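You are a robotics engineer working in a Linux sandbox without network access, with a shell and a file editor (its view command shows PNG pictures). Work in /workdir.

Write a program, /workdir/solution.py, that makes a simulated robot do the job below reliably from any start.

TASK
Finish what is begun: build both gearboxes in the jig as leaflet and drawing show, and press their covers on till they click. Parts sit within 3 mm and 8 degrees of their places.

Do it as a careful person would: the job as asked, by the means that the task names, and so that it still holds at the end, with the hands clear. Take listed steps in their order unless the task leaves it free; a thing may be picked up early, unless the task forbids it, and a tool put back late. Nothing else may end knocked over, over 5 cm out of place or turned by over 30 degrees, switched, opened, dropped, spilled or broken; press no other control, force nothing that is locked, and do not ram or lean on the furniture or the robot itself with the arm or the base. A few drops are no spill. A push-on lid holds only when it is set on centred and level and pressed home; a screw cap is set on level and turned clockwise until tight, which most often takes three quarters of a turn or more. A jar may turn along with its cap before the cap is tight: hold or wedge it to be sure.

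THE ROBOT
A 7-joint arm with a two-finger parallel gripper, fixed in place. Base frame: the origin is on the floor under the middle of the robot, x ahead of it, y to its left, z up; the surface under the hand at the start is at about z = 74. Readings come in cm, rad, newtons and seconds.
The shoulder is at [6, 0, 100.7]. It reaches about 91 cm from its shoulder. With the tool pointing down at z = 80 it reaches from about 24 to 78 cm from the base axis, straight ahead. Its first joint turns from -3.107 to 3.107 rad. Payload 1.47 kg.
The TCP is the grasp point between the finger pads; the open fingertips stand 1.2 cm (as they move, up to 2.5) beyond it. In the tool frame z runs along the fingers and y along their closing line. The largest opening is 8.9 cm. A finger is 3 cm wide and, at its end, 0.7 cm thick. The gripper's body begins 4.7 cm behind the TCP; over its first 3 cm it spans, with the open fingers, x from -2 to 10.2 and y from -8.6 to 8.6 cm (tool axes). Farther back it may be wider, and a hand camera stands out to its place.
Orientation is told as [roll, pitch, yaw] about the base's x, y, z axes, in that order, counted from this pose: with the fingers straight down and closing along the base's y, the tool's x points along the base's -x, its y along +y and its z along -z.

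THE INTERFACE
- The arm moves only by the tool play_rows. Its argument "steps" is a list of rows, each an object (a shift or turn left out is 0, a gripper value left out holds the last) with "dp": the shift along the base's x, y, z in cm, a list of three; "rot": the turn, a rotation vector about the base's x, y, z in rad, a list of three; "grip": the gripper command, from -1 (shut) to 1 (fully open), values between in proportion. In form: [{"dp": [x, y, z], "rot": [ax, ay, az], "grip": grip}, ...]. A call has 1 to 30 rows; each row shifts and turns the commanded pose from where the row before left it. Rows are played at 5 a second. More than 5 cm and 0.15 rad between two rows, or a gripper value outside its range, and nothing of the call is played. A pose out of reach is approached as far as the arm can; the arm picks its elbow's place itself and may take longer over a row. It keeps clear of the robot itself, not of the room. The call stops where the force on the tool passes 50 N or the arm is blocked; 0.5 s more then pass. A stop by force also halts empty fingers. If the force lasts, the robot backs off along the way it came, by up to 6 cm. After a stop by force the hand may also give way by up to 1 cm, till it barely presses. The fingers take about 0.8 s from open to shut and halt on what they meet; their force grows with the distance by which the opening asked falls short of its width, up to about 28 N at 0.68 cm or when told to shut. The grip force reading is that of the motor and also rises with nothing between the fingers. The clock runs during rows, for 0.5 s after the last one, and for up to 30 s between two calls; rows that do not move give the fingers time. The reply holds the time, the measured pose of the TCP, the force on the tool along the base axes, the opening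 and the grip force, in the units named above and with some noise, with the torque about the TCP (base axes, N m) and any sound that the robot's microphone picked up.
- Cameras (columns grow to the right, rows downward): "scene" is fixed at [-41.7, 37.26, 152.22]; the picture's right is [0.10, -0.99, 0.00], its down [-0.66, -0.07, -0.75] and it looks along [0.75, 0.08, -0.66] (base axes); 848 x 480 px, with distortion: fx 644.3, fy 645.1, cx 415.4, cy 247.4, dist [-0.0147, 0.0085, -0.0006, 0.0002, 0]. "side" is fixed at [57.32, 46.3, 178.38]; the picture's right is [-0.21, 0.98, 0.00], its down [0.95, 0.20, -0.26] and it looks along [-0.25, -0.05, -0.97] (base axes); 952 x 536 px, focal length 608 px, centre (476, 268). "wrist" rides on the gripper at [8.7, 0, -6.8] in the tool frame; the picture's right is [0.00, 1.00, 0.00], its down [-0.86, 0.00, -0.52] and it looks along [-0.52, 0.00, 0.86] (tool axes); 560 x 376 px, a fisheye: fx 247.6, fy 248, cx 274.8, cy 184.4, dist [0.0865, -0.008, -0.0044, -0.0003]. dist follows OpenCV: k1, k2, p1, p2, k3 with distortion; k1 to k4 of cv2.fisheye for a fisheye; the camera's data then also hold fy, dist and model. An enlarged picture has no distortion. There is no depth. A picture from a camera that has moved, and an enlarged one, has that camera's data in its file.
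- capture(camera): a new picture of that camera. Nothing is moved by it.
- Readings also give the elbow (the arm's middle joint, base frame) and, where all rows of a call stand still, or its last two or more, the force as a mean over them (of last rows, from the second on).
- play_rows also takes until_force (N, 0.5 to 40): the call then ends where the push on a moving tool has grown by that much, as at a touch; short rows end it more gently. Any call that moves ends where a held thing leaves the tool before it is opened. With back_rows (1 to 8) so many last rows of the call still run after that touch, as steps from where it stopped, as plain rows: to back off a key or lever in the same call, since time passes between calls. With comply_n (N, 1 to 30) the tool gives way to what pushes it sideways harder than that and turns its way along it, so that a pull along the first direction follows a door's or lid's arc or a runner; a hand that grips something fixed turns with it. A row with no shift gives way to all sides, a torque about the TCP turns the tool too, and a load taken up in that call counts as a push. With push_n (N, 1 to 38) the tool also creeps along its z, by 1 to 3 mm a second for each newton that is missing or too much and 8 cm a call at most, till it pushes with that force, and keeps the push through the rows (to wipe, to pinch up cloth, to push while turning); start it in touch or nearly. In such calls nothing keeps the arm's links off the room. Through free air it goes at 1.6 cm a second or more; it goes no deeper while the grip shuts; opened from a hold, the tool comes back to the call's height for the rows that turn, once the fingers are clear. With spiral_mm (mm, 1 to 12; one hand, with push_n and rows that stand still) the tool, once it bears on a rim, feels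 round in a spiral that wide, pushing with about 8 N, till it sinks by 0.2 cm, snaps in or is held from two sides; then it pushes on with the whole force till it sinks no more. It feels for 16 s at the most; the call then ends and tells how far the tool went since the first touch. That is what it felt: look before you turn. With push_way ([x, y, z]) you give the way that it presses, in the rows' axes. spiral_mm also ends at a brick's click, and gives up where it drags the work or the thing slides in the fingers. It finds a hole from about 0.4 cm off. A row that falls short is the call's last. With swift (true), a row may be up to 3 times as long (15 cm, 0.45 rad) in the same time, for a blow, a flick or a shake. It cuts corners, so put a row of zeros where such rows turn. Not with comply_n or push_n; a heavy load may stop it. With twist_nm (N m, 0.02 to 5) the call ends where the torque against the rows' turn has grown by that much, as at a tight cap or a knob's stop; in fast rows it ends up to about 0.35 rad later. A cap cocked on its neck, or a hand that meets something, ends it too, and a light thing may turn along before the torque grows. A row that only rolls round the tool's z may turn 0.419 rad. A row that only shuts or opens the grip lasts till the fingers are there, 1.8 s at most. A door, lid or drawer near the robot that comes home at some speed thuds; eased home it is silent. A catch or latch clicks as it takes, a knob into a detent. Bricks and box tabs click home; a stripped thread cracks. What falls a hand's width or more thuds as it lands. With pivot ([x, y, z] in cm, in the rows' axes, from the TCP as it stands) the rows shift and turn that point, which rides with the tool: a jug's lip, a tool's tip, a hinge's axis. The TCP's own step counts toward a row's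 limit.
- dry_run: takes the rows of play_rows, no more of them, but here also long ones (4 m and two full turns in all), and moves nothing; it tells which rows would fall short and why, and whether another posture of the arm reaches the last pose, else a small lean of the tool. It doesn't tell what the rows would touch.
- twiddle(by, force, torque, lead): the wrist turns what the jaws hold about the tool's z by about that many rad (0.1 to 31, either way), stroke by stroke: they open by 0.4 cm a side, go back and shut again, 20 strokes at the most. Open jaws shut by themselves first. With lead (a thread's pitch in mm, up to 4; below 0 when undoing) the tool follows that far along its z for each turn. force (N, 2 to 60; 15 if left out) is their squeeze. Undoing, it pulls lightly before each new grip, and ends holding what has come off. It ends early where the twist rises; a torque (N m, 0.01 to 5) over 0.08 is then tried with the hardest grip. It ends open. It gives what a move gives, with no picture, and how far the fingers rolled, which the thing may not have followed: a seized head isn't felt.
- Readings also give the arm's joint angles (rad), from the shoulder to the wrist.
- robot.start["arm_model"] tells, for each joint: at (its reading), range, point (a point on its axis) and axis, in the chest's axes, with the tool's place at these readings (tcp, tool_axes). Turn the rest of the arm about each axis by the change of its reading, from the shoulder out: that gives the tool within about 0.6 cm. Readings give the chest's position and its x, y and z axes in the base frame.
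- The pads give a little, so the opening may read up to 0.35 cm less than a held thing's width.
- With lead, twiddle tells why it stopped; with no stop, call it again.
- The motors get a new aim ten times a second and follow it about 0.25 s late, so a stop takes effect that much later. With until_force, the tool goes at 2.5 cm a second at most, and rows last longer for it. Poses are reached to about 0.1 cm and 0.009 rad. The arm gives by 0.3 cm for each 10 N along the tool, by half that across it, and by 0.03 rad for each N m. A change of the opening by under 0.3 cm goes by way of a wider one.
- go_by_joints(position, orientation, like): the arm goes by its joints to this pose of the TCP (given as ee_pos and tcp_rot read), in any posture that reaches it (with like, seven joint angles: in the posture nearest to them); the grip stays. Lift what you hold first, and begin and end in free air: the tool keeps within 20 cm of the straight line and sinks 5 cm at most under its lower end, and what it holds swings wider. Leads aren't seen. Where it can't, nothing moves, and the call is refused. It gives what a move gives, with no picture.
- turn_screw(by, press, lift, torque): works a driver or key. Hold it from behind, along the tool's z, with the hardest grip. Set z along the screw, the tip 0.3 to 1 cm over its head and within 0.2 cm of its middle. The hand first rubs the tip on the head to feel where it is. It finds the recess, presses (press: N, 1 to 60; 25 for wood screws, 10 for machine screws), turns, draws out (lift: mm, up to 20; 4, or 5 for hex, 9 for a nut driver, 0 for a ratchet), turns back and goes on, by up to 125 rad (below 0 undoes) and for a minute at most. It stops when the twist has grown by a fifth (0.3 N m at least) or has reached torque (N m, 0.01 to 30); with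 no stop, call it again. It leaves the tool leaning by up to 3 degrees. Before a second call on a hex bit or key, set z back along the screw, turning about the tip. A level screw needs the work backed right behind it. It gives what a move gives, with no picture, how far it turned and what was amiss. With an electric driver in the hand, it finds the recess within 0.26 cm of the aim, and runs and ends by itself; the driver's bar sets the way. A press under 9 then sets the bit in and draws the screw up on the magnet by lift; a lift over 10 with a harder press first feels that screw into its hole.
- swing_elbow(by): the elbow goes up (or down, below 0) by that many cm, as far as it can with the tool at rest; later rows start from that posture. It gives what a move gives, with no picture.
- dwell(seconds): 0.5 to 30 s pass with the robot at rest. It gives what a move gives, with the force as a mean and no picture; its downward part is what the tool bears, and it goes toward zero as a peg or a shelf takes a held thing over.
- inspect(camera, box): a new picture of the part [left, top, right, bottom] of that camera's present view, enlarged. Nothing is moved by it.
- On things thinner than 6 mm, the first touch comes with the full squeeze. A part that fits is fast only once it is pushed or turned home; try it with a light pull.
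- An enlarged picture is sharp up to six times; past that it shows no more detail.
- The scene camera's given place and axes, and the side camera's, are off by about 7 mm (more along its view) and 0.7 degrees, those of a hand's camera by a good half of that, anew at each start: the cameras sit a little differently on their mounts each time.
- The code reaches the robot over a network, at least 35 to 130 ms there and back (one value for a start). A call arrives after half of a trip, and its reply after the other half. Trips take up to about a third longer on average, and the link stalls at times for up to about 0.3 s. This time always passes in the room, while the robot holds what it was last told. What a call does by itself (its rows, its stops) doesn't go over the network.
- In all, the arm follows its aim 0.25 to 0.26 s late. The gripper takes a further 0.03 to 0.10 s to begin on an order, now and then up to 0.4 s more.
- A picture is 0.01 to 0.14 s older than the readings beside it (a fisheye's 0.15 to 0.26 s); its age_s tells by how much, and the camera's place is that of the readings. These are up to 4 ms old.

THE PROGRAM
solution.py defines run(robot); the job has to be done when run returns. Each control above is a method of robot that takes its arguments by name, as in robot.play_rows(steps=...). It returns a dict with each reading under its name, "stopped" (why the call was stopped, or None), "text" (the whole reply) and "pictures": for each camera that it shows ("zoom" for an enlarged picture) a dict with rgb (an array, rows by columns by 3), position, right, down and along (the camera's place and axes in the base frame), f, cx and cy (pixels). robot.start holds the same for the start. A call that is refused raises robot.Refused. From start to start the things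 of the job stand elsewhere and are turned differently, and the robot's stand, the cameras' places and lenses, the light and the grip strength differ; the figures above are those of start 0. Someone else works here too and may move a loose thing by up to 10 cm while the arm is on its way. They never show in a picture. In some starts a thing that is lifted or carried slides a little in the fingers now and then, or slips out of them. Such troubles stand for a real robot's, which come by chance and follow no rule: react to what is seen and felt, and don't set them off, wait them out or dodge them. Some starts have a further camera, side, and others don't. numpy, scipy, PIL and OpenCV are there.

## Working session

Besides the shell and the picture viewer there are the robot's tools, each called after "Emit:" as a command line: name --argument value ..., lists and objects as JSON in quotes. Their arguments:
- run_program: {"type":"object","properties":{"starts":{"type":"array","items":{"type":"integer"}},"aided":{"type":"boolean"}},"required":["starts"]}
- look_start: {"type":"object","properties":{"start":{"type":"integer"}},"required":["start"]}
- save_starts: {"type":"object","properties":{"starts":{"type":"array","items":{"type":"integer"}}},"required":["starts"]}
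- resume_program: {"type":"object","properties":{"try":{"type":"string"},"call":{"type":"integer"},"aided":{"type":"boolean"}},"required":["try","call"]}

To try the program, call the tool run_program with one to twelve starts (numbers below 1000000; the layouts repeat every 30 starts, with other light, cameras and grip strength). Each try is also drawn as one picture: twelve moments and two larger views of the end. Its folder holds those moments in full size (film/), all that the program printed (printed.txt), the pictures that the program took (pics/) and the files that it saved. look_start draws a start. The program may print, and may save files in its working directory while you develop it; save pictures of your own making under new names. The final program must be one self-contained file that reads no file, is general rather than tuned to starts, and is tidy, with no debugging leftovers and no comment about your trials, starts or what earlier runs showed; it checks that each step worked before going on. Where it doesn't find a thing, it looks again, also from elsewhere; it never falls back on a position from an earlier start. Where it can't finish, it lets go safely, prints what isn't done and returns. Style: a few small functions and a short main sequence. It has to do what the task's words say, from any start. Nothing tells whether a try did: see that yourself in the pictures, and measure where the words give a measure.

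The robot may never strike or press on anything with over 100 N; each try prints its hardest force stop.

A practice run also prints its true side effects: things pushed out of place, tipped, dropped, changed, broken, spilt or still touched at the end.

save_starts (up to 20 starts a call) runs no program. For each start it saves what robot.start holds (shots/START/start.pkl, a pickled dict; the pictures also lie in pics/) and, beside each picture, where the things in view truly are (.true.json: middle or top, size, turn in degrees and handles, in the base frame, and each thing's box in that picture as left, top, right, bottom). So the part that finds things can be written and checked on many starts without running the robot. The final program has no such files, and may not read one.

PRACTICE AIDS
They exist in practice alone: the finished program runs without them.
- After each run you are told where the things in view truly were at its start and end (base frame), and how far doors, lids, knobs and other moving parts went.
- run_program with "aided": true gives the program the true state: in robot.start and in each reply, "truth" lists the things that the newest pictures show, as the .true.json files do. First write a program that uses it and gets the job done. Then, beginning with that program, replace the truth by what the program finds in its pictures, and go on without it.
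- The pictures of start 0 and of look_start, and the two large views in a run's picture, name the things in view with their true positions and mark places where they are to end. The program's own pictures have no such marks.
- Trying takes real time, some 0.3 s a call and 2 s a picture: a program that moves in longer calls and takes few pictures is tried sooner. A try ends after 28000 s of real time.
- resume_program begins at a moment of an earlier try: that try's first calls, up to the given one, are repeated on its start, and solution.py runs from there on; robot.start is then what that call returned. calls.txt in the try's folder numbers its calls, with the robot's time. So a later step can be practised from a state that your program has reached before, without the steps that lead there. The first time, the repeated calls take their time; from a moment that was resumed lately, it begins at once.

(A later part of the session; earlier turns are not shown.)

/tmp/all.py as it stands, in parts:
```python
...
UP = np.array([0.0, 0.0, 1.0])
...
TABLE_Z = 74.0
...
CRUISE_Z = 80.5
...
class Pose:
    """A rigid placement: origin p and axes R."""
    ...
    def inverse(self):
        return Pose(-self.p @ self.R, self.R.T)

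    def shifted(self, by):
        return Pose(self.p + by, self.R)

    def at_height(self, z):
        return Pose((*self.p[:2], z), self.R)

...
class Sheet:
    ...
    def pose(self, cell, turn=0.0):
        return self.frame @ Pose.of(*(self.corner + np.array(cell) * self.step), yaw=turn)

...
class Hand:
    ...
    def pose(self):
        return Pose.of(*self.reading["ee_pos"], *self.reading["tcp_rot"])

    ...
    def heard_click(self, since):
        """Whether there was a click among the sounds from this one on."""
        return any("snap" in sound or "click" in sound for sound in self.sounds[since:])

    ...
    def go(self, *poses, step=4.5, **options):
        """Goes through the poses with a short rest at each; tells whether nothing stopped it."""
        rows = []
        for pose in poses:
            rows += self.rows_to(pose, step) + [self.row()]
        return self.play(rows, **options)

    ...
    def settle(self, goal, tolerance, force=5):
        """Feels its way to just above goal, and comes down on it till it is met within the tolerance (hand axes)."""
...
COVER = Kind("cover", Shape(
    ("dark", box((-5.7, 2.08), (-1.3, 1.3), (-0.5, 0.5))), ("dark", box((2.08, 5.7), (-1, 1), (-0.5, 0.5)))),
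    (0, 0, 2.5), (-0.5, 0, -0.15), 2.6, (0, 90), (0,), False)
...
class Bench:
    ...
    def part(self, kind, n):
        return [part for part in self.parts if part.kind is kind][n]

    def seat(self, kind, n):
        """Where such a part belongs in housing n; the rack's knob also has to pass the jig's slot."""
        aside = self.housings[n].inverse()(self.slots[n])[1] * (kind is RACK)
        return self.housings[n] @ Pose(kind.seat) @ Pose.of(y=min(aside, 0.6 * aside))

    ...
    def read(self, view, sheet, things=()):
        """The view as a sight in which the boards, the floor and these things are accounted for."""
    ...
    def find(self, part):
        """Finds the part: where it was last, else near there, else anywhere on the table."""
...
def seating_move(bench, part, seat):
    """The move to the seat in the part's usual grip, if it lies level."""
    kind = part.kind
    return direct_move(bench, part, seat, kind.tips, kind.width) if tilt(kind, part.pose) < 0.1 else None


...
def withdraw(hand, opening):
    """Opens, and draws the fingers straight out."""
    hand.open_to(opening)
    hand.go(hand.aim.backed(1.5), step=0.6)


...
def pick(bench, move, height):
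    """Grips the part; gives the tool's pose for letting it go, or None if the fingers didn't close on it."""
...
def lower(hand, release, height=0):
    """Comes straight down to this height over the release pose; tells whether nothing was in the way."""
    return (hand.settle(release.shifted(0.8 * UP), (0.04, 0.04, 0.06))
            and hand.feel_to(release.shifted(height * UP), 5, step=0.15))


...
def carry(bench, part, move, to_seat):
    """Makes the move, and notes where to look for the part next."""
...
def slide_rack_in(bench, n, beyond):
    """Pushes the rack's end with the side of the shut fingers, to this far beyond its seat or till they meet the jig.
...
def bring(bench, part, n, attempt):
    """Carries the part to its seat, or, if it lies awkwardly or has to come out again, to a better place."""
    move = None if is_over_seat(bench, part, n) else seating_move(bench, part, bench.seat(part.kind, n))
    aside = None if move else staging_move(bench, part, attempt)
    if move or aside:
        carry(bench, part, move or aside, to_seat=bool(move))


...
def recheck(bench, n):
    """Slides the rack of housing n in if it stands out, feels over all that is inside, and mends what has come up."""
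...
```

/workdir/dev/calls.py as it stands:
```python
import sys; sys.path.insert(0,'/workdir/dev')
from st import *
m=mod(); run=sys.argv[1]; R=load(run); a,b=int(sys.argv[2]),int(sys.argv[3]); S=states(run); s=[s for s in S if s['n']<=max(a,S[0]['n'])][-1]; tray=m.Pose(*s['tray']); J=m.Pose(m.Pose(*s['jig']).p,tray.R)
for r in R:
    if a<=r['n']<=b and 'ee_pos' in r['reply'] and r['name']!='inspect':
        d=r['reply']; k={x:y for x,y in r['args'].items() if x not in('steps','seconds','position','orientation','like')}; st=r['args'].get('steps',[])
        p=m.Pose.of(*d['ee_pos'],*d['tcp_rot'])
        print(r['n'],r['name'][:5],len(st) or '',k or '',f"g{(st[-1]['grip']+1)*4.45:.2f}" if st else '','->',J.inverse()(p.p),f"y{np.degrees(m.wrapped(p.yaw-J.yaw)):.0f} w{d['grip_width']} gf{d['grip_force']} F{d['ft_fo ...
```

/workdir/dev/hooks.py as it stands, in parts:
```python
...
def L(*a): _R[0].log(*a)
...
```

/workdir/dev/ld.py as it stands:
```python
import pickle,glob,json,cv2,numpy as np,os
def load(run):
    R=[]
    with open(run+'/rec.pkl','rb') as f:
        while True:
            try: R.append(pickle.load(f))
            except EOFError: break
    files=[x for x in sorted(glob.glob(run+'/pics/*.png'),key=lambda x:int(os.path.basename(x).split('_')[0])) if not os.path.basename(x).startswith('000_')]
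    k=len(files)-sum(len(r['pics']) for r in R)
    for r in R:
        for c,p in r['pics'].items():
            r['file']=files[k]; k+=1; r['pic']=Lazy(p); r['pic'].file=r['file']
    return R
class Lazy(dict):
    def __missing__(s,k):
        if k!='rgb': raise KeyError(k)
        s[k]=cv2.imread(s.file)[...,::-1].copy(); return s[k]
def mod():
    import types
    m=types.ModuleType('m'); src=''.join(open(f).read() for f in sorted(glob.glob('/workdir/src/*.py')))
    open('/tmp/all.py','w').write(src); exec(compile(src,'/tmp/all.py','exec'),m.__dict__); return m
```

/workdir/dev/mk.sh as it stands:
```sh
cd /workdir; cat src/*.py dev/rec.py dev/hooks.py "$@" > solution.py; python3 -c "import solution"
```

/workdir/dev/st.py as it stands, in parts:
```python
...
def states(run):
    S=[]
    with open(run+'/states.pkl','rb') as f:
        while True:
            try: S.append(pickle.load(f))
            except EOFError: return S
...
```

```bash
cd /workdir; python3 - <<'EOF'
import sys; sys.path.insert(0,'/workdir/dev')
from st import *
R=load('/workdir/runs/031_start72')
print([(r['n'],r['name'][:4],r['reply'].get('time')) for r in R if 735<=r['n']<=745])
print(len(R), open('runs/031_start72/calls.txt').read().splitlines()[:3])
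for r in R:
    T=r['reply'].get('truth')
    if T and 700<=r['n']<=760: print(r['n'],r['name'],[(t['name'],t['centre']) for t in T if 'rack' in t['name'] or 'cam' in t['name']])
EOF
python3 dev/calls.py runs/031_start72 704 749 | cut -c1-150
```

```text
[(735, 'dwel', 1167.5), (736, 'insp', None), (737, 'play', 1170.0), (738, 'dwel', 1171.6), (739, 'insp', None), (740, 'play', 1179.8), (741, 'play', 1180.9), (742, 'play', 1182.7), (743, 'play', 1184.1), (744, 'play', 1185.6), (745, 'play', 1187.0)]
794 ['1 6.8 s play_rows', '2 12.1 s play_rows', '3 13.7 s dwell']
700 inspect [('cam wheel', [51.1, 29.3, 75.8]), ('slide rack', [50.1, 24.1, 75.4]), ('cam wheel', [47.9, 26.2, 75.8]), ('slide rack', [53.2, 27.2, 75.4])]
701 play_rows [('cam wheel', [51.1, 29.3, 75.8]), ('slide rack', [50.1, 24.1, 75.4]), ('cam wheel', [47.9, 26.2, 75.8]), ('slide rack', [53.2, 27.2, 75.4])]
702 dwell [('cam wheel', [51.1, 29.3, 75.8]), ('slide rack', [50.1, 24.1, 75.4]), ('cam wheel', [47.9, 26.2, 75.8]), ('slide rack', [53.2, 27.2, 75.4])]
703 inspect [('cam wheel', [51.1, 29.3, 75.8]), ('slide rack', [50.1, 24.1, 75.4]), ('cam wheel', [47.9, 26.2, 75.8]), ('slide rack', [53.2, 27.2, 75.4])]
704 play_rows [('cam wheel', [51.1, 29.3, 75.8]), ('slide rack', [50.1, 24.1, 75.4]), ('cam wheel', [47.9, 26.2, 75.8]), ('slide rack', [53.2, 27.2, 75.4])]
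705 dwell [('cam wheel', [51.1, 29.3, 75.8]), ('slide rack', [50.1, 24.1, 75.4]), ('cam wheel', [47.9, 26.2, 75.8]), ('slide rack', [53.2, 27.2, 75.4])]
706 inspect [('cam wheel', [51.1, 29.3, 75.8]), ('slide rack', [50.1, 24.1, 75.4]), ('cam wheel', [47.9, 26.2, 75.8])]
707 play_rows [('cam wheel', [51.1, 29.3, 75.8]), ('slide rack', [50.1, 24.1, 75.4]), ('cam wheel', [47.9, 26.2, 75.8])]
708 dwell [('cam wheel', [51.1, 29.3, 75.8]), ('slide rack', [50.1, 24.1, 75.4]), ('cam wheel', [47.9, 26.2, 75.8])]
709 inspect [('cam wheel', [51.1, 29.3, 75.8]), ('slide rack', [50.1, 24.1, 75.4]), ('cam wheel', [47.9, 26.2, 75.8])]
710 play_rows [('cam wheel', [51.1, 29.3, 75.8]), ('slide rack', [50.1, 24.1, 75.4]), ('cam wheel', [47.9, 26.2, 75.8])]
711 dwell [('cam wheel', [51.1, 29.3, 75.8]), ('slide rack', [50.1, 24.1, 75.4]), ('cam wheel', [47.9, 26.2, 75.8])]
712 inspect [('cam wheel', [51.1, 29.3, 75.8]), ('slide rack', [50.1, 24.1, 75.4]), ('cam wheel', [47.9, 26.2, 75.8])]
713 play_rows [('cam wheel', [51.1, 29.3, 75.8]), ('slide rack', [50.1, 24.1, 75.4]), ('cam wheel', [47.9, 26.2, 75.8])]
714 play_rows [('cam wheel', [51.1, 29.3, 75.8]), ('slide rack', [50.1, 24.1, 75.4]), ('cam wheel', [47.9, 26.2, 75.8])]
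715 play_rows [('cam wheel', [51.1, 29.3, 75.8]), ('slide rack', [50.1, 24.1, 75.4]), ('cam wheel', [47.9, 26.2, 75.8])]
716 play_rows [('cam wheel', [51.1, 29.3, 75.8]), ('slide rack', [50.1, 24.1, 75.4]), ('cam wheel', [47.9, 26.2, 75.8])]
717 play_rows [('cam wheel', [51.1, 29.3, 75.8]), ('slide rack', [50.1, 24.1, 75.4]), ('cam wheel', [47.9, 26.2, 75.8])]
718 play_rows [('cam wheel', [51.1, 29.3, 75.8]), ('slide rack', [50.1, 24.1, 75.4]), ('cam wheel', [47.9, 26.2, 75.8])]
719 play_rows [('cam wheel', [51.1, 29.3, 75.8]), ('slide rack', [50.1, 24.1, 75.4]), ('cam wheel', [47.9, 26.2, 75.8])]
720 play_rows [('cam wheel', [51.1, 29.3, 75.8]), ('slide rack', [50.1, 24.1, 75.4]), ('cam wheel', [47.9, 26.2, 75.8])]
721 play_rows [('cam wheel', [51.1, 29.3, 75.8]), ('slide rack', [50.1, 24.1, 75.4]), ('cam wheel', [47.9, 26.2, 75.8])]
722 play_rows [('cam wheel', [51.1, 29.3, 75.8]), ('slide rack', [50.1, 24.1, 75.4]), ('cam wheel', [47.9, 26.2, 75.8])]
723 play_rows [('cam wheel', [51.1, 29.3, 75.8]), ('slide rack', [50.1, 24.1, 75.4]), ('cam wheel', [47.9, 26.2, 75.8])]
724 play_rows [('cam wheel', [51.1, 29.3, 75.8]), ('slide rack', [50.1, 24.1, 75.4]), ('cam wheel', [47.9, 26.2, 75.8])]
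725 play_rows [('cam wheel', [51.1, 29.3, 75.8]), ('slide rack', [50.1, 24.1, 75.4]), ('cam wheel', [47.9, 26.2, 75.8])]
726 play_rows [('cam wheel', [51.1, 29.3, 75.8]), ('slide rack', [50.1, 24.1, 75.4]), ('cam wheel', [47.9, 26.2, 75.8])]
727 play_rows [('cam wheel', [51.1, 29.3, 75.8]), ('slide rack', [50.1, 24.1, 75.4]), ('cam wheel', [47.9, 26.2, 75.8])]
728 play_rows [('cam wheel', [51.1, 29.3, 75.8]), ('slide rack', [50.1, 24.1, 75.4]), ('cam wheel', [47.9, 26.2, 75.8])]
729 play_rows [('cam wheel', [51.1, 29.3, 75.8]), ('slide rack', [50.1, 24.1, 75.4]), ('cam wheel', [47.9, 26.2, 75.8])]
730 play_rows [('cam wheel', [51.1, 29.3, 75.8]), ('slide rack', [50.1, 24.1, 75.4]), ('cam wheel', [47.9, 26.2, 75.8])]
731 play_rows [('cam wheel', [51.1, 29.3, 75.8]), ('slide rack', [50.1, 24.1, 75.4]), ('cam wheel', [47.9, 26.2, 75.8])]
732 dwell [('cam wheel', [51.1, 29.3, 75.8]), ('slide rack', [50.1, 24.1, 75.4]), ('cam wheel', [47.9, 26.2, 75.8])]
733 inspect [('cam wheel', [51.1, 29.3, 75.8]), ('slide rack', [50.1, 24.1, 75.4]), ('cam wheel', [47.9, 26.2, 75.8])]
734 play_rows [('cam wheel', [51.1, 29.3, 75.8]), ('slide rack', [50.1, 24.1, 75.4]), ('cam wheel', [47.9, 26.2, 75.8])]
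735 dwell [('cam wheel', [51.1, 29.3, 75.8]), ('slide rack', [50.1, 24.1, 75.4]), ('cam wheel', [47.9, 26.2, 75.8])]
736 inspect [('cam wheel', [51.1, 29.3, 75.8]), ('slide rack', [50.1, 24.1, 75.4]), ('cam wheel', [47.9, 26.2, 75.8])]
737 play_rows [('cam wheel', [51.1, 29.3, 75.8]), ('slide rack', [50.1, 24.1, 75.4]), ('cam wheel', [47.9, 26.2, 75.8])]
738 dwell [('cam wheel', [51.1, 29.3, 75.8]), ('slide rack', [50.1, 24.1, 75.4]), ('cam wheel', [47.9, 26.2, 75.8])]
739 inspect [('cam wheel', [51.1, 29.3, 75.8]), ('slide rack', [50.1, 24.1, 75.4]), ('cam wheel', [47.9, 26.2, 75.8])]
740 play_rows [('cam wheel', [51.1, 29.3, 75.8]), ('slide rack', [50.1, 24.1, 75.4]), ('cam wheel', [47.9, 26.2, 75.8])]
741 play_rows [('cam wheel', [51.1, 29.3, 75.8]), ('slide rack', [50.1, 24.1, 75.4]), ('cam wheel', [47.9, 26.2, 75.8])]
742 play_rows [('cam wheel', [51.1, 29.3, 75.8]), ('slide rack', [50.1, 24.1, 75.4]), ('cam wheel', [47.9, 26.2, 75.8])]
743 play_rows [('cam wheel', [51.1, 29.3, 75.8]), ('slide rack', [50.1, 24.1, 75.4]), ('cam wheel', [47.9, 26.2, 75.8])]
744 play_rows [('cam wheel', [51.1, 29.3, 75.8]), ('slide rack', [50.1, 24.1, 75.4]), ('cam wheel', [47.9, 26.2, 75.8])]
745 play_rows [('cam wheel', [51.1, 29.3, 75.8]), ('slide rack', [50.1, 24.1, 75.4]), ('cam wheel', [47.9, 26.2, 75.8])]
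746 play_rows [('cam wheel', [51.1, 29.3, 75.8]), ('slide rack', [50.1, 24.1, 75.4]), ('cam wheel', [47.9, 26.2, 75.8])]
747 play_rows [('cam wheel', [51.1, 29.3, 75.8]), ('slide rack', [50.1, 24.1, 75.4]), ('cam wheel', [47.9, 26.2, 75.8])]
748 play_rows [('cam wheel', [51.1, 29.3, 75.8]), ('slide rack', [50.1, 24.1, 75.4]), ('cam wheel', [47.9, 26.2, 75.8])]
749 play_rows [('cam wheel', [51.1, 29.3, 75.8]), ('slide rack', [50.1, 24.1, 75.4]), ('cam wheel', [47.9, 26.2, 75.8])]
750 play_rows [('cam wheel', [51.1, 29.3, 75.8]), ('slide rack', [50.1, 24.1, 75.4]), ('cam wheel', [47.9, 26.2, 75.8])]
751 play_rows [('cam wheel', [51.1, 29.3, 75.8]), ('slide rack', [50.1, 24.1, 75.4]), ('cam wheel', [47.9, 26.2, 75.8])]
752 play_rows [('cam wheel', [51.1, 29.3, 75.8]), ('slide rack', [50.1, 24.1, 75.4]), ('cam wheel', [47.9, 26.2, 75.8])]
753 play_rows [('cam wheel', [51.1, 29.3, 75.8]), ('slide rack', [50.1, 24.1, 75.4]), ('cam wheel', [47.9, 26.2, 75.8])]
754 play_rows [('cam wheel', [51.1, 29.3, 75.8]), ('slide rack', [52.3, 21.8, 75.1]), ('cam wheel', [48.1, 26.0, 75.8])]
755 play_rows [('cam wheel', [51.1, 29.3, 75.8]), ('slide rack', [52.3, 21.8, 75.1]), ('cam wheel', [48.0, 26.0, 75.8])]
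756 play_rows [('cam wheel', [51.1, 29.3, 75.8]), ('slide rack', [52.3, 21.8, 75.1]), ('cam wheel', [47.9, 26.2, 75.8])]
757 play_rows [('cam wheel', [51.1, 29.3, 75.8]), ('slide rack', [52.3, 21.8, 75.1]), ('cam wheel', [47.9, 26.2, 75.8])]
758 play_rows [('cam wheel', [51.1, 29.3, 75.8]), ('slide rack', [52.3, 21.8, 75.1]), ('cam wheel', [47.9, 26.2, 75.8])]
759 capture [('cam wheel', [51.1, 29.3, 75.8]), ('slide rack', [52.3, 21.8, 75.1]), ('cam wheel', [47.9, 26.2, 75.8]), ('slide rack', [53.2, 27.2, 75.4])]
760 capture [('cam wheel', [51.1, 29.3, 75.8]), ('slide rack', [52.3, 21.8, 75.1]), ('cam wheel', [47.9, 26.2, 75.8]), ('slide rack', [53.2, 27.2, 75.4])]
704 play_ 15  g0.40 -> [30.38 -0.14  9.03] y-150 w0.4 gf0.0 F[0.7, 0.2, -0.6] 
705 dwell    -> [30.37 -0.15  9.04] y-150 w0.4 gf0.1 F[0.0, 0.4, 0.0] 
707 play_ 4  g0.40 -> [32.75  8.77 10.61] y-150 w0.4 gf0.1 F[0.4, -0.3, 0.1] 
708 dwell    -> [32.73  8.79 10.65] y-150 w0.4 gf0.1 F[0.1, 0.7, 0.1] 
710 play_ 4  g0.40 -> [39.48 -2.31  9.89] y-150 w0.4 gf0.3 F[0.6, -0.5, 0.1] 
711 dwell    -> [39.48 -2.31  9.89] y-150 w0.4 gf0.0 F[0.3, 0.7, 0.6] 
713 play_ 15  g3.60 -> [37.62  3.75  9.26] y-106 w3.59 gf0.0 F[1.0, -0.4, -0.6] 
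714 play_ 2  g3.60 -> [37.5   3.68  4.93] y-106 w3.59 gf0.1 F[0.1, -0.7, -0.5] 
715 play_ 6 {'until_force': 5} g3.60 -> [37.8   4.22  3.06] y-106 w3.59 gf0.1 F[-0.1, -0.2, -0.4] 
716 play_ 4  g3.60 -> [37.89  4.33  2.91] y-106 w3.59 gf0.1 F[0.8, -0.2, -1.0] 
717 play_ 4  g3.60 -> [37.8   4.4   2.83] y-106 w3.59 gf0.0 F[0.3, 0.0, -0.1] 
718 play_ 4  g3.60 -> [37.89  4.36  2.82] y-106 w3.59 gf0.1 F[-0.4, -0.2, -0.1] 
719 play_ 4  g3.60 -> [37.78  4.32  2.9 ] y-106 w3.59 gf0.0 F[0.3, 0.7, -0.6] 
720 play_ 5  g2.10 -> [37.79  4.31  2.9 ] y-106 w2.6 gf15.8 F[0.1, 0.3, 0.5] 
721 play_ 4 {'until_force': 15} g2.10 -> [37.81  4.29  4.06] y-106 w2.6 gf15.5 F[-0.3, 0.1, -0.3] 
722 play_ 8  g2.10 -> [28.65 -6.28  9.41] y-106 w2.6 gf15.6 F[0.0, 0.0, 0.3] 
723 play_ 3  g2.10 -> [28.63 -6.31  4.2 ] y-106 w2.6 gf15.2 F[0.1, 0.3, 0.5] 
724 play_ 2 {'until_force': 5} g2.10 -> [28.64 -6.32  4.08] y-106 w2.6 gf15.0 F[0.0, 0.1, 0.0] 
725 play_ 4  g2.10 -> [28.65 -6.23  3.68] y-106 w2.6 gf15.6 F[-0.3, 0.3, 0.5] 
726 play_ 4  g2.10 -> [28.63 -6.12  3.71] y-106 w2.6 gf15.5 F[0.6, 0.2, 0.2] 
727 play_ 4  g2.10 -> [28.67 -6.21  3.67] y-106 w2.6 gf15.7 F[-0.1, 0.4, -1.1] 
728 play_ 7 {'until_force': 5} g2.10 -> [28.72 -6.15  2.97] y-106 w2.6 gf16.1 F[-0.5, 0.1, -0.4] 
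729 play_ 3  g3.20 -> [28.72 -6.16  2.98] y-106 w3.16 gf0.0 F[0.0, -0.2, -0.1] 
730 play_ 4  g3.20 -> [28.64 -6.49  4.38] y-106 w3.16 gf0.0 F[0.1, 0.2, 0.1] 
731 play_ 5  g3.20 -> [ 26.83 -12.88  10.82] y-106 w3.16 gf0.0 F[0.3, -0.2, 0.2] 
732 dwell    -> [ 26.83 -12.87  10.8 ] y-106 w3.16 gf0.0 F[0.8, 0.1, 0.7] 
734 play_ 4  g3.20 -> [22.34 -4.59 10.87] y-106 w3.16 gf0.1 F[-0.1, -0.3, 0.4] 
735 dwell    -> [22.35 -4.6  10.87] y-106 w3.16 gf0.0 F[0.6, 0.4, 0.3] 
737 play_ 4  g3.20 -> [34.94 -8.02 10.89] y-106 w3.16 gf0.1 F[0.4, 0.0, 0.6] 
738 dwell    -> [34.94 -8.03 10.88] y-106 w3.16 gf0.0 F[0.3, -0.3, 0.1] 
740 play_ 5  g3.60 -> [28.92 -5.81  6.62] y-106 w3.53 gf0.2 F[0.1, -0.1, 0.1] 
741 play_ 2  g3.60 -> [28.75 -5.84  5.07] y-106 w3.53 gf0.0 F[0.7, -1.2, 0.2] 
742 play_ 6 {'until_force': 5} g3.60 -> [28.86 -5.68  3.14] y-106 w3.53 gf0.0 F[-0.1, 0.0, 0.4] 
743 play_ 4  g3.60 -> [28.89 -5.8   2.85] y-106 w3.53 gf0.0 F[-0.2, -0.1, -0.2] 
744 play_ 4  g3.60 -> [28.69 -5.83  2.94] y-106 w3.53 gf0.0 F[0.4, 0.2, 0.6] 
745 play_ 4  g3.60 -> [28.83 -5.77  2.89] y-106 w3.53 gf0.0 F[0.2, -0.1, 0.4] 
746 play_ 4  g3.60 -> [28.82 -5.77  2.84] y-106 w3.53 gf0.1 F[-0.4, 0.0, -0.9] 
747 play_ 5  g2.10 -> [28.82 -5.77  2.84] y-106 w2.58 gf15.3 F[0.1, 1.0, 0.1] 
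748 play_ 4 {'until_force': 15} g2.10 -> [28.7  -5.82  3.96] y-106 w2.58 gf15.5 F[0.2, -0.7, -0.1] 
749 play_ 17  g2.10 -> [-0.41 -2.12  6.5 ] y-180 w2.58 gf15.7 F[-0.5, 0.7, 0.7] 
```

```bash
cd /workdir; cat > dev/t_kick.py <<'EOF'
"""live truth while covers are laid: tool x,y,z | cover x,y,z | housing x,y | rack x  (relative to the housing before)"""
import sys; sys.path.insert(0,'/workdir/dev')
from st import *
m=mod()
for run in sys.argv[1:]:
    R=load(run); S=states(run); J=m.Pose(S[-1]['jig'][0],S[-1]['tray'][1]).inverse()
    line=[];h0=None; after=0
    for r in R:
        d=r['reply']
        if r['name']!='play_rows': continue
        p=J(d['ee_pos']); held=2.5<d['grip_width']<2.7 and d['grip_force']>5
        over=abs(p[0])<1.5 and abs(p[1])<3 and p[2]<6.7
        if held and over or line and not held and after<1:
            after=0 if held else after+1
            T={}
            for t in d.get('truth',[]):
                q=J(t['centre'])
                if abs(q[1]-p[1])<1.2 and abs(q[0])<12: T[t['name'].split()[-1]]=q
            if 'half' not in T: continue
            if h0 is None: h0=T['half']*(1,1,0); last=None
            c=T.get('cover',np.full(3,np.nan))-h0; h=T['half']-h0; k=T.get('rack',np.full(3,np.nan))-h0
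            key=f"h{h[0]:+.2f},{h[1]:+.2f}{'^'*int(h[2]>1.45)} r{k[0]:.2f}"
            line.append(f"[c{c[0]:+.2f},{c[1]:+.2f},{c[2]:.1f}"+(' '+key if key!=last else '')+'S'*('heard' in d['text'])+']'); last=key
        elif line:
            print(run[5:],r['n'],*line[-9:]); line=[];h0=None
EOF
python3 dev/t_kick.py runs/029_* runs/030_* runs/031_* | cut -c1-400
```

```text
029_start56 804 [c+0.28,+0.00,3.5] [c+0.28,+0.00,3.3] [c+0.21,-0.07,3.3] [c+0.14,+0.00,3.3] [c+0.21,-0.07,3.3] [c+0.21,+0.07,2.8 h+0.14,+0.00^ r4.95] [c+0.07,+0.07,2.8 h+0.14,+0.00 r4.95] [c+0.07,+0.07,2.6 h+0.07,-0.07 r4.88] [c+0.07,+0.07,2.6]
029_start56 915 [c-0.07,+0.07,2.9 h-0.07,+0.07 r4.24] [c-0.14,+0.14,2.9] [c+0.21,+0.07,3.4] [c+0.14,+0.00,3.3] [c+0.07,+0.07,3.3] [c+0.07,+0.07,2.8 h+0.07,+0.07 r4.67] [c-0.21,+0.07,2.8 h-0.21,+0.07 r4.45] [c-0.14,+0.14,2.6 h-0.14,+0.14 r4.45] [c-0.14,+0.14,2.6]
029_start59 633 [c+0.14,+0.00,4.1 h+0.00,+0.00 r4.38] [c+0.21,+0.07,3.6] [c+0.28,+0.14,3.6] [c+0.21,+0.07,3.3] [c+0.28,+0.00,3.3] [c+0.28,+0.00,2.8 h+0.00,+0.00 r4.53] [c+0.07,-0.07,2.8] [c+0.07,+0.07,2.6] [c+0.07,+0.07,2.6]
029_start59 757 [c+0.21,+0.07,3.1] [c+0.21,+0.07,2.9] [c+0.07,+0.07,3.3 h+0.07,+0.07^ r4.45] [c+0.07,+0.07,2.9 h+0.00,+0.00^ r4.53] [c-0.07,+0.07,3.0 h-0.07,+0.07^ r4.38] [c-0.07,+0.07,2.7] [c-0.07,+0.07,2.6] [c-0.07,+0.07,2.5 h-0.07,+0.07 r4.38] [c+0.00,+0.00,2.5 h+0.00,+0.00 r4.38]
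029_start60 639 [c+0.07,+0.07,3.7] [c+0.14,+0.14,3.6] [c+0.14,-0.00,3.3] [c+0.07,-0.07,3.3] [c+0.14,-0.00,3.3] [c+0.07,-0.07,2.8 h+0.00,+0.00^ r4.45] [c+0.00,+0.00,2.8 h+0.00,+0.00 r4.45] [c-0.07,+0.07,2.6 h-0.07,-0.07 r4.31] [c-0.14,+0.00,2.6]
029_start60 756 [c+0.00,+0.00,2.9] [c+0.00,+0.00,2.9] [c+0.00,+0.00,2.7] [c-0.14,+0.00,3.2 h-0.14,+0.00^ r4.24] [c-0.14,+0.00,2.9] [c-0.14,+0.00,2.6] [c-0.14,+0.00,2.6] [c-0.14,+0.00,2.5] [c-0.14,+0.00,2.5 h-0.14,+0.00 r4.24]
029_start65 608 [c+0.21,+0.07,3.3] [c+0.07,+0.07,3.3] [c+0.07,+0.07,3.3] [c+0.07,+0.07,3.4] [c+0.07,+0.07,3.4] [c+0.14,+0.00,2.9] [c+0.00,+0.00,2.9] [c+0.00,+0.00,2.6 h+0.00,+0.00 r4.31] [c+0.00,+0.00,2.6]
029_start65 687 [c+0.07,-0.07,4.1 h+0.00,+0.00 r4.31] [c+0.07,-0.07,3.6] [c+0.07,-0.07,3.6] [c+0.14,+0.00,3.3] [c+0.00,+0.00,2.8 h+0.00,+0.00 r4.38] [c-0.07,-0.07,2.8] [c-0.07,+0.07,2.6 h-0.14,-0.00 r4.31] [c-0.07,+0.07,2.6 h-0.14,-0.00 r4.24]
030_start56 709 [c-0.14,-0.14,4.0 h+0.00,+0.00 r4.31] [c+0.07,-0.07,3.7] [c+0.14,+0.00,3.3] [c+0.14,+0.00,3.3] [c+0.14,+0.00,3.3] [c+0.07,-0.07,2.9] [c-0.07,-0.07,2.9] [c+0.00,+0.00,2.6] [c-0.07,-0.07,2.6]
030_start56 818 [c+0.00,+0.00,2.7 h+0.00,+0.00^ r4.38] [c+0.00,+0.00,2.5] [c-0.28,-0.00,3.5 h-0.28,-0.00^ r4.10] [c-0.28,-0.00,3.1] [c-0.14,-0.00,3.2 h-0.14,-0.00^ r4.17] [c-0.14,-0.00,2.7] [c-0.14,-0.00,2.7] [c-0.21,+0.07,2.5 h-0.21,+0.07^ r4.17] [c-0.21,+0.07,2.5 h-0.21,+0.07 r4.17]
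030_start59 740 [c+0.21,+0.07,3.7] [c+0.35,-0.07,3.6] [c+0.28,+0.14,3.4] [c+0.28,+0.14,3.4] [c+0.14,+0.00,3.4] [c+0.28,+0.00,2.9] [c+0.07,-0.07,2.9] [c+0.00,+0.00,2.6 h+0.00,+0.00^ r4.38] [c+0.00,+0.00,2.6 h+0.00,+0.00 r4.38]
030_start59 825 [c+0.42,-0.14,3.6] [c+0.35,-0.07,3.3] [c+0.21,-0.07,3.2] [c+0.21,-0.07,3.3] [c+0.28,+0.00,3.3] [c+0.35,+0.07,2.8] [c+0.21,+0.07,2.9] [c+0.14,+0.00,2.6 h+0.07,+0.07 r4.38] [c+0.07,+0.07,2.6]
030_start62 750 [c+0.07,-0.07,3.1] [c+0.07,-0.07,3.1] [c+0.07,-0.07,3.2] [c+0.07,+0.07,3.1] [c+0.14,+0.00,3.1] [c+0.14,+0.00,2.6 h+0.14,+0.00 r4.60] [c+0.00,+0.00,2.6 h+0.07,+0.07 r4.60] [c-0.07,+0.07,2.5 h-0.07,+0.07 r4.45S] [c-0.07,+0.07,2.5]
030_start62 835 [c-0.07,+0.07,3.9 h+0.00,+0.00 r4.38] [c-0.07,-0.07,3.6] [c+0.00,+0.00,3.6] [c+0.07,-0.07,3.3] [c+0.07,-0.07,2.9] [c-0.28,-0.00,2.9 h-0.14,-0.00 r4.24] [c-0.21,-0.07,2.6 h-0.21,-0.07 r4.31] [c-0.21,-0.07,2.6]
030_start63 659 [c+0.10,+0.10,4.2 h+0.00,+0.00 r4.30] [c+0.10,+0.10,3.7] [c+0.30,+0.10,3.6] [c+0.10,+0.00,3.3] [c+0.10,+0.00,3.3] [c+0.10,+0.00,2.7 h+0.00,+0.00^ r4.40] [c-0.00,+0.10,2.8] [c+0.00,+0.00,2.5S] [c+0.00,+0.00,2.5 h+0.00,+0.00 r4.40]
030_start63 766 [c+0.10,-0.10,2.9] [c+0.10,-0.10,2.9] [c+0.10,-0.10,2.9 h+0.00,-0.10^ r4.40] [c+0.10,-0.10,2.9 h+0.00,+0.00^ r4.40] [c+0.10,-0.10,2.9] [c+0.10,-0.10,2.9] [c+0.10,-0.10,2.9] [c+0.10,+0.00,2.9 h+0.00,-0.10^ r4.40] [c-0.10,-0.10,2.5 h-0.10,-0.10 r4.30]
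031_start66 674 [c+0.28,+0.00,3.4] [c+0.28,+0.00,3.4] [c+0.42,+0.00,3.3] [c+0.28,+0.00,3.3] [c+0.28,+0.00,3.3] [c+0.28,+0.00,2.9] [c+0.14,+0.00,2.8] [c+0.00,+0.00,2.6 h+0.00,+0.00 r4.53] [c+0.00,+0.00,2.6]
031_start66 798 [c+0.35,+0.07,3.4] [c+0.28,+0.14,3.3] [c+0.21,-0.07,3.3] [c+0.35,-0.07,3.3] [c+0.21,-0.07,3.3] [c+0.21,-0.07,2.9] [c+0.07,+0.07,2.8 h+0.00,+0.00^ r4.53] [c+0.07,+0.07,2.6 h+0.00,+0.00 r4.60] [c+0.00,+0.00,2.6]
031_start67 688 [c+0.21,+0.07,4.2 h+0.00,+0.00 r4.38] [c+0.21,+0.07,3.6] [c+0.28,-0.00,3.6] [c+0.21,+0.07,3.3] [c+0.21,+0.07,2.8] [c+0.07,+0.07,2.8 h+0.07,+0.07 r4.60] [c+0.07,+0.07,2.6] [c+0.07,+0.07,2.6]
031_start67 770 [c+0.00,+0.00,4.1 h+0.00,+0.00 r4.38] [c+0.00,+0.00,3.7] [c+0.14,-0.00,3.6] [c+0.14,-0.00,3.3] [c+0.14,-0.00,2.9] [c+0.00,+0.00,2.9] [c-0.07,+0.07,2.6 h+0.00,+0.00 r4.31] [c-0.07,+0.07,2.6]
031_start68 668 [c+0.42,+0.14,3.5] [c+0.35,-0.07,3.2] [c+0.21,+0.07,3.3] [c+0.21,-0.07,3.3] [c+0.35,-0.07,3.3] [c+0.35,-0.07,2.8] [c+0.21,-0.07,2.8] [c+0.14,+0.00,2.6 h+0.00,+0.00 r4.53] [c+0.00,+0.00,2.6]
031_start68 761 [c+0.21,-0.07,3.4] [c+0.21,-0.07,3.3] [c+0.21,-0.07,3.2] [c+0.28,+0.00,3.2] [c+0.28,+0.00,3.2] [c+0.14,+0.00,2.8 h+0.00,+0.00^ r4.53] [c+0.00,+0.00,2.8 h+0.00,+0.00 r4.53] [c+0.00,+0.00,2.5S] [c+0.00,+0.00,2.5]
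031_start69 669 [c+0.28,-0.00,4.3 h+0.00,+0.00 r4.38] [c+0.21,+0.07,3.9] [c+0.35,+0.07,3.7] [c+0.28,-0.00,3.3] [c+0.28,-0.00,2.9] [c+0.07,+0.07,2.9] [c+0.07,+0.07,2.6 h+0.14,-0.00 r4.45] [c+0.07,+0.07,2.6]
031_start69 764 [c+0.07,+0.07,3.6] [c+0.14,-0.00,3.3] [c+0.21,+0.07,3.2] [c+0.14,-0.00,3.3] [c+0.14,-0.00,3.3] [c+0.14,-0.00,2.9] [c-0.07,+0.07,2.9] [c-0.14,+0.00,2.6 h-0.14,+0.00 r4.31] [c-0.14,+0.00,2.6]
031_start70 650 [c+0.28,+0.14,3.3] [c+0.28,+0.14,3.4] [c+0.21,+0.07,3.4] [c+0.14,+0.14,3.4] [c+0.21,+0.07,3.4] [c+0.28,+0.00,2.9] [c+0.07,+0.07,2.9] [c+0.07,+0.07,2.6 h+0.00,+0.00 r4.45] [c+0.00,+0.00,2.6]
031_start70 752 [c+0.07,-0.07,3.3] [c+0.14,+0.00,3.3] [c+0.21,-0.07,3.3] [c+0.14,+0.00,3.3] [c+0.14,+0.14,3.3] [c+0.21,-0.07,2.9] [c+0.07,+0.07,2.9] [c+0.07,+0.07,2.6] [c+0.00,+0.00,2.6]
031_start71 673 [c+0.42,-0.14,4.2 h+0.00,+0.00 r4.38] [c+0.28,+0.00,3.7] [c+0.28,+0.00,3.6] [c+0.21,-0.07,3.2] [c+0.14,-0.14,2.8 h+0.07,-0.07^ r4.45] [c+0.00,-0.14,2.8 h+0.07,-0.07 r4.45] [c+0.07,-0.07,2.6] [c+0.07,-0.07,2.6 h+0.07,-0.07 r4.38]
031_start71 755 [c-0.07,+0.07,4.1 h+0.00,+0.00 r4.45] [c-0.07,+0.21,3.7] [c+0.07,+0.07,3.5] [c+0.21,-0.07,3.3] [c+0.35,-0.07,3.0] [c+0.21,-0.07,3.0] [c+0.28,-0.14,2.6 h+0.00,+0.00^ r4.45] [c+0.28,-0.14,2.6 h+0.00,+0.00 r4.45]
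031_start72 646 [c-0.00,+0.28,4.2 h+0.00,+0.00 r4.31] [c-0.00,+0.28,3.6] [c+0.14,+0.14,3.5] [c+0.14,+0.14,3.3] [c+0.21,+0.07,3.3] [c+0.21,+0.07,2.9] [c-0.00,+0.14,2.9] [c-0.07,+0.07,2.6] [c-0.07,+0.07,2.6]
031_start72 758 [c+0.07,-0.07,4.2 h+0.00,+0.00 r4.24] [c+0.07,-0.07,3.6] [c+0.21,-0.07,3.5] [c+0.21,-0.07,3.2] [c+0.14,+0.00,3.3] [c+0.21,+0.07,2.8 h+0.14,+0.00 r7.42] [c+0.00,+0.00,2.9] [c+0.00,+0.00,2.6 h+0.00,+0.00 r7.42] [c+0.00,+0.00,2.6]
031_start73 680 [c+0.00,+0.00,3.9 h+0.00,+0.00 r4.31] [c+0.00,+0.00,3.6] [c+0.14,-0.00,3.4] [c+0.07,+0.07,3.3] [c+0.07,+0.07,3.3] [c+0.07,+0.07,2.9] [c-0.07,+0.07,2.9] [c-0.07,+0.07,2.6 h-0.14,+0.14 r4.24] [c-0.07,+0.07,2.6]
031_start73 768 [c-0.14,+0.00,2.9] [c-0.21,+0.07,2.9] [c+0.14,-0.00,3.6] [c+0.21,+0.07,3.4] [c+0.14,-0.00,3.3] [c+0.14,-0.00,3.0] [c-0.14,+0.00,3.0] [c-0.14,+0.00,2.6 h-0.21,-0.07 r4.24] [c-0.14,+0.00,2.6]
```

```bash
cd /workdir
cat > dev/exp_kick.py <<'EOF'

_V = [(d, h) for _ in range(3) for h in (0.45,) for d in (-0.25, -0.12, 0.0, 0.1, 0.2, 0.3)]
_W = {}
def _tr(b, n, cap=True):
    J = Pose(b.jig.p, b.tray.R).inverse(); T = {}; y = J(b.housings[n].p)[1]
    for cam in ('wrist', 'scene'):
        for t in b.hand.robot.capture(camera=cam).get('truth', []):
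            p = J(t['centre'])
            if abs(p[0]) < 14 and abs(p[1] - y) < 1.2: T[t['name'].split()[-1][:4] + t['name'][:2] * ('wheel' in t['name'])] = p
    return T
_lay = lay_in
def lay_in(hand, kind, move, release):
    if kind is not COVER: return _lay(hand, kind, move, release)
    b, n, (d, h) = _W['b'], _W['n'], _W['v']
    hand.settle(release.shifted(1.0 * UP), 0.06); T = _tr(b, n); way = b.tray.R[:, 0]
    goal = Pose(hand.pose.p, release.R).shifted((T['half'][0] + d - T['cove'][0]) * way).at_height(release.p[2])
    goal = goal.shifted(((release.p - goal.p) @ b.tray.R[:, 1]) * b.tray.R[:, 1])
    _W['T0'] = T; _W['ok'] = lower(hand, goal, h); _W['T1'] = _tr(b, n)
def _sync(b, n):
    T = _tr(b, n); J = Pose(b.jig.p, b.tray.R)
    b.housings[n] = Pose(J((*T['half'][:2], 0)), b.housings[n].R).at_height(TABLE_Z); c = b.part(COVER, n)
    c.pose = Pose(J(T['cove']), b.housings[n].R); return T
def close(b, cover, n):
    hand = b.hand; recheck(b, n); b.find(cover); _W.update(b=b, n=n); hx = Pose(b.jig.p, b.tray.R).inverse()(b.housings[n].p)[0]
    for k, v in enumerate([(0, 0.45)] + _V):
        _W['v'] = v; heard = len(hand.sounds)
        move = seating_move(b, cover, b.seat(COVER, n))
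        while not move:
            bring(b, cover, n, 0); b.find(cover); move = seating_move(b, cover, b.seat(COVER, n))
        _W.pop('T1', None); carry(b, cover, move, True)
        if 'T1' not in _W: b.find(cover); continue
        T0, T1, T = _W['T0'], _W['T1'], _sync(b, n); h0 = T0['half'] * (1, 1, 0)
        g = lambda T, k: T.get(k, np.full(3, np.nan)) - h0
        L('TRIAL', v, _W['ok'], 'rack0', g(T0, 'rack')[:1], 'moto', g(T0, 'moto')[:1], '| held', g(T1, 'cove'), 'h', g(T1, 'half')[:1], '| free', g(T, 'cove'), 'h', g(T, 'half')[:1], 'rack', g(T, 'rack')[:1], hand.sounds[heard:])
        if hand.heard_click(heard) or not g(T, 'rack')[0] < 6: return
        if T['half'][0] < hx - 0.03 + 0.1:
            move = seating_move(b, cover, b.seat(COVER, n))
            if move and pick(b, move, CRUISE_Z) is not None:
                hand.go(hand.aim.shifted((hx + 0.2 - T['half'][0]) * b.tray.R[:, 0]), step=0.05, until_force=3); withdraw(hand, 3.2); _sync(b, n)
        slide_rack_in(b, n, 0.2); _sync(b, n)
EOF
bash dev/mk.sh dev/exp_kick.py
```

```text
(no output)
```

Emit:
run_program --starts '[72,70]' --aided true

```text
start 72: the program ran to its end; ended at 2085 s after 1573 calls; force stops 0; side effects: none; picture: runs/034_start72/film.png
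truly, at the start (base frame, cm): housing half middle [50.1, 30.2, 75.4], turned -45.0 degrees; can motor middle [15.3, 48.7, 74.8], turned -70.0 degrees; crown wheel middle [33.0, 52.7, 75.6], turned -45.0 degrees; stop pawl middle [36.1, 49.6, 75.5], turned -45.0 degrees; step wheel middle [39.3, 46.4, 75.6], turned -45.0 degrees; cam wheel middle [42.4, 43.3, 75.6], turned -45.0 degrees; slide rack middle [55.6, 17.2, 74.3], turned 159.0 degrees; housing half middle [47.0, 27.1, 75.4], turned -45.0 degrees; can motor middle [15.4, 37.0, 74.8], turned -4.0 degrees; crown wheel middle [29.5, 49.1, 75.6], turned -45.0 degrees; stop pawl middle [32.6, 46.0, 75.5], turned -45.0 degrees; step wheel middle [35.7, 42.9, 75.6], turned -45.0 degrees; cam wheel middle [38.8, 39.8, 75.6], turned -45.0 degrees; slide rack middle [50.9, 3.9, 74.3], turned 25.0 degrees; housing cover middle [42.1, 15.0, 74.5], turned 99.0 degrees; housing cover middle [79.0, 5.3, 74.5], turned 29.0 degrees
truly, at the end (base frame, cm): housing half middle [50.1, 30.1, 75.4], turned -45.0 degrees; can motor middle [44.5, 29.8, 75.9], turned -46.0 degrees; crown wheel middle [49.0, 31.3, 75.8], turned -45.0 degrees; stop pawl middle [47.3, 26.9, 75.7], turned -45.0 degrees; step wheel middle [49.6, 30.6, 75.8], turned -46.0 degrees; cam wheel middle [50.9, 29.2, 75.8], turned -45.0 degrees; slide rack middle [53.1, 27.1, 75.4], turned -45.0 degrees; housing half middle [47.1, 27.0, 75.4], turned -45.0 degrees; can motor middle [47.4, 32.9, 75.9], turned -45.0 degrees; crown wheel middle [45.9, 28.3, 75.8], turned -45.0 degrees; stop pawl middle [50.2, 29.9, 75.7], turned -46.0 degrees; step wheel middle [46.6, 27.5, 75.8], turned -45.0 degrees; cam wheel middle [48.0, 26.2, 75.8], turned -45.0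 degrees; slide rack middle [50.0, 24.0, 75.4], turned -44.0 degrees; housing cover middle [50.5, 29.9, 76.5], turned -45.0 degrees; housing cover middle [47.0, 27.3, 76.8], turned -45.0 degrees
Both gearboxes are built, and their covers have clicked on.

start 70: the program ran to its end; ended at 3219 s after 2706 calls; force stops 0; side effects: none; picture: runs/034_start70/film.png
truly, at the start (base frame, cm): housing half middle [39.5, 33.7, 75.4], turned -45.0 degrees; can motor middle [38.5, 41.3, 74.8], turned 31.0 degrees; crown wheel middle [22.4, 56.2, 75.6], turned -45.0 degrees; stop pawl middle [25.5, 53.1, 75.5], turned -45.0 degrees; step wheel middle [28.6, 50.0, 75.6], turned -45.0 degrees; cam wheel middle [31.8, 46.9, 75.6], turned -45.0 degrees; slide rack middle [49.0, 34.1, 74.3], turned 108.0 degrees; housing half middle [36.4, 30.6, 75.4], turned -45.0 degrees; can motor middle [30.1, 28.4, 74.8], turned -101.0 degrees; crown wheel middle [18.9, 52.7, 75.6], turned -45.0 degrees; stop pawl middle [22.0, 49.6, 75.5], turned -45.0 degrees; step wheel middle [25.1, 46.5, 75.6], turned -45.0 degrees; cam wheel middle [28.2, 43.3, 75.6], turned -45.0 degrees; slide rack middle [28.0, 21.6, 74.3], turned -99.0 degrees; housing cover middle [42.2, 14.7, 74.5], turned -142.0 degrees; housing cover middle [52.8, 21.9, 74.5], turned -28.0 degrees
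truly, at the end (base frame, cm): housing half middle [39.5, 33.6, 75.4], turned -45.0 degrees; can motor middle [36.8, 36.2, 75.9], turned -45.0 degrees; crown wheel middle [38.3, 34.8, 75.8], turned -45.0 degrees; stop pawl middle [36.6, 30.4, 75.7], turned -44.0 degrees; slide rack middle [42.6, 30.7, 75.4], turned -45.0 degrees; housing half middle [36.5, 30.5, 75.4], turned -45.0 degrees; can motor middle [33.8, 33.1, 75.9], turned -45.0 degrees; crown wheel middle [35.3, 31.7, 75.8], turned -45.0 degrees; stop pawl middle [39.7, 33.5, 75.7], turned -44.0 degrees; step wheel middle [39.1, 34.1, 75.8], turned -45.0 degrees; cam wheel middle [40.4, 32.8, 75.8], turned -45.0 degrees; slide rack middle [39.3, 27.4, 75.4], turned -45.0 degrees; housing cover middle [39.7, 33.3, 76.5], turned -45.0 degrees; housing cover middle [36.6, 30.2, 76.5], turned -45.0 degrees; gearbox drawing middle [75.8, 31.9, 87.3], turned -44.0 degrees; gearbox leaflet middle [34.9, 67.6, 87.3], turned -53.0 degrees
Both gearboxes are built, and their covers have clicked on.
```

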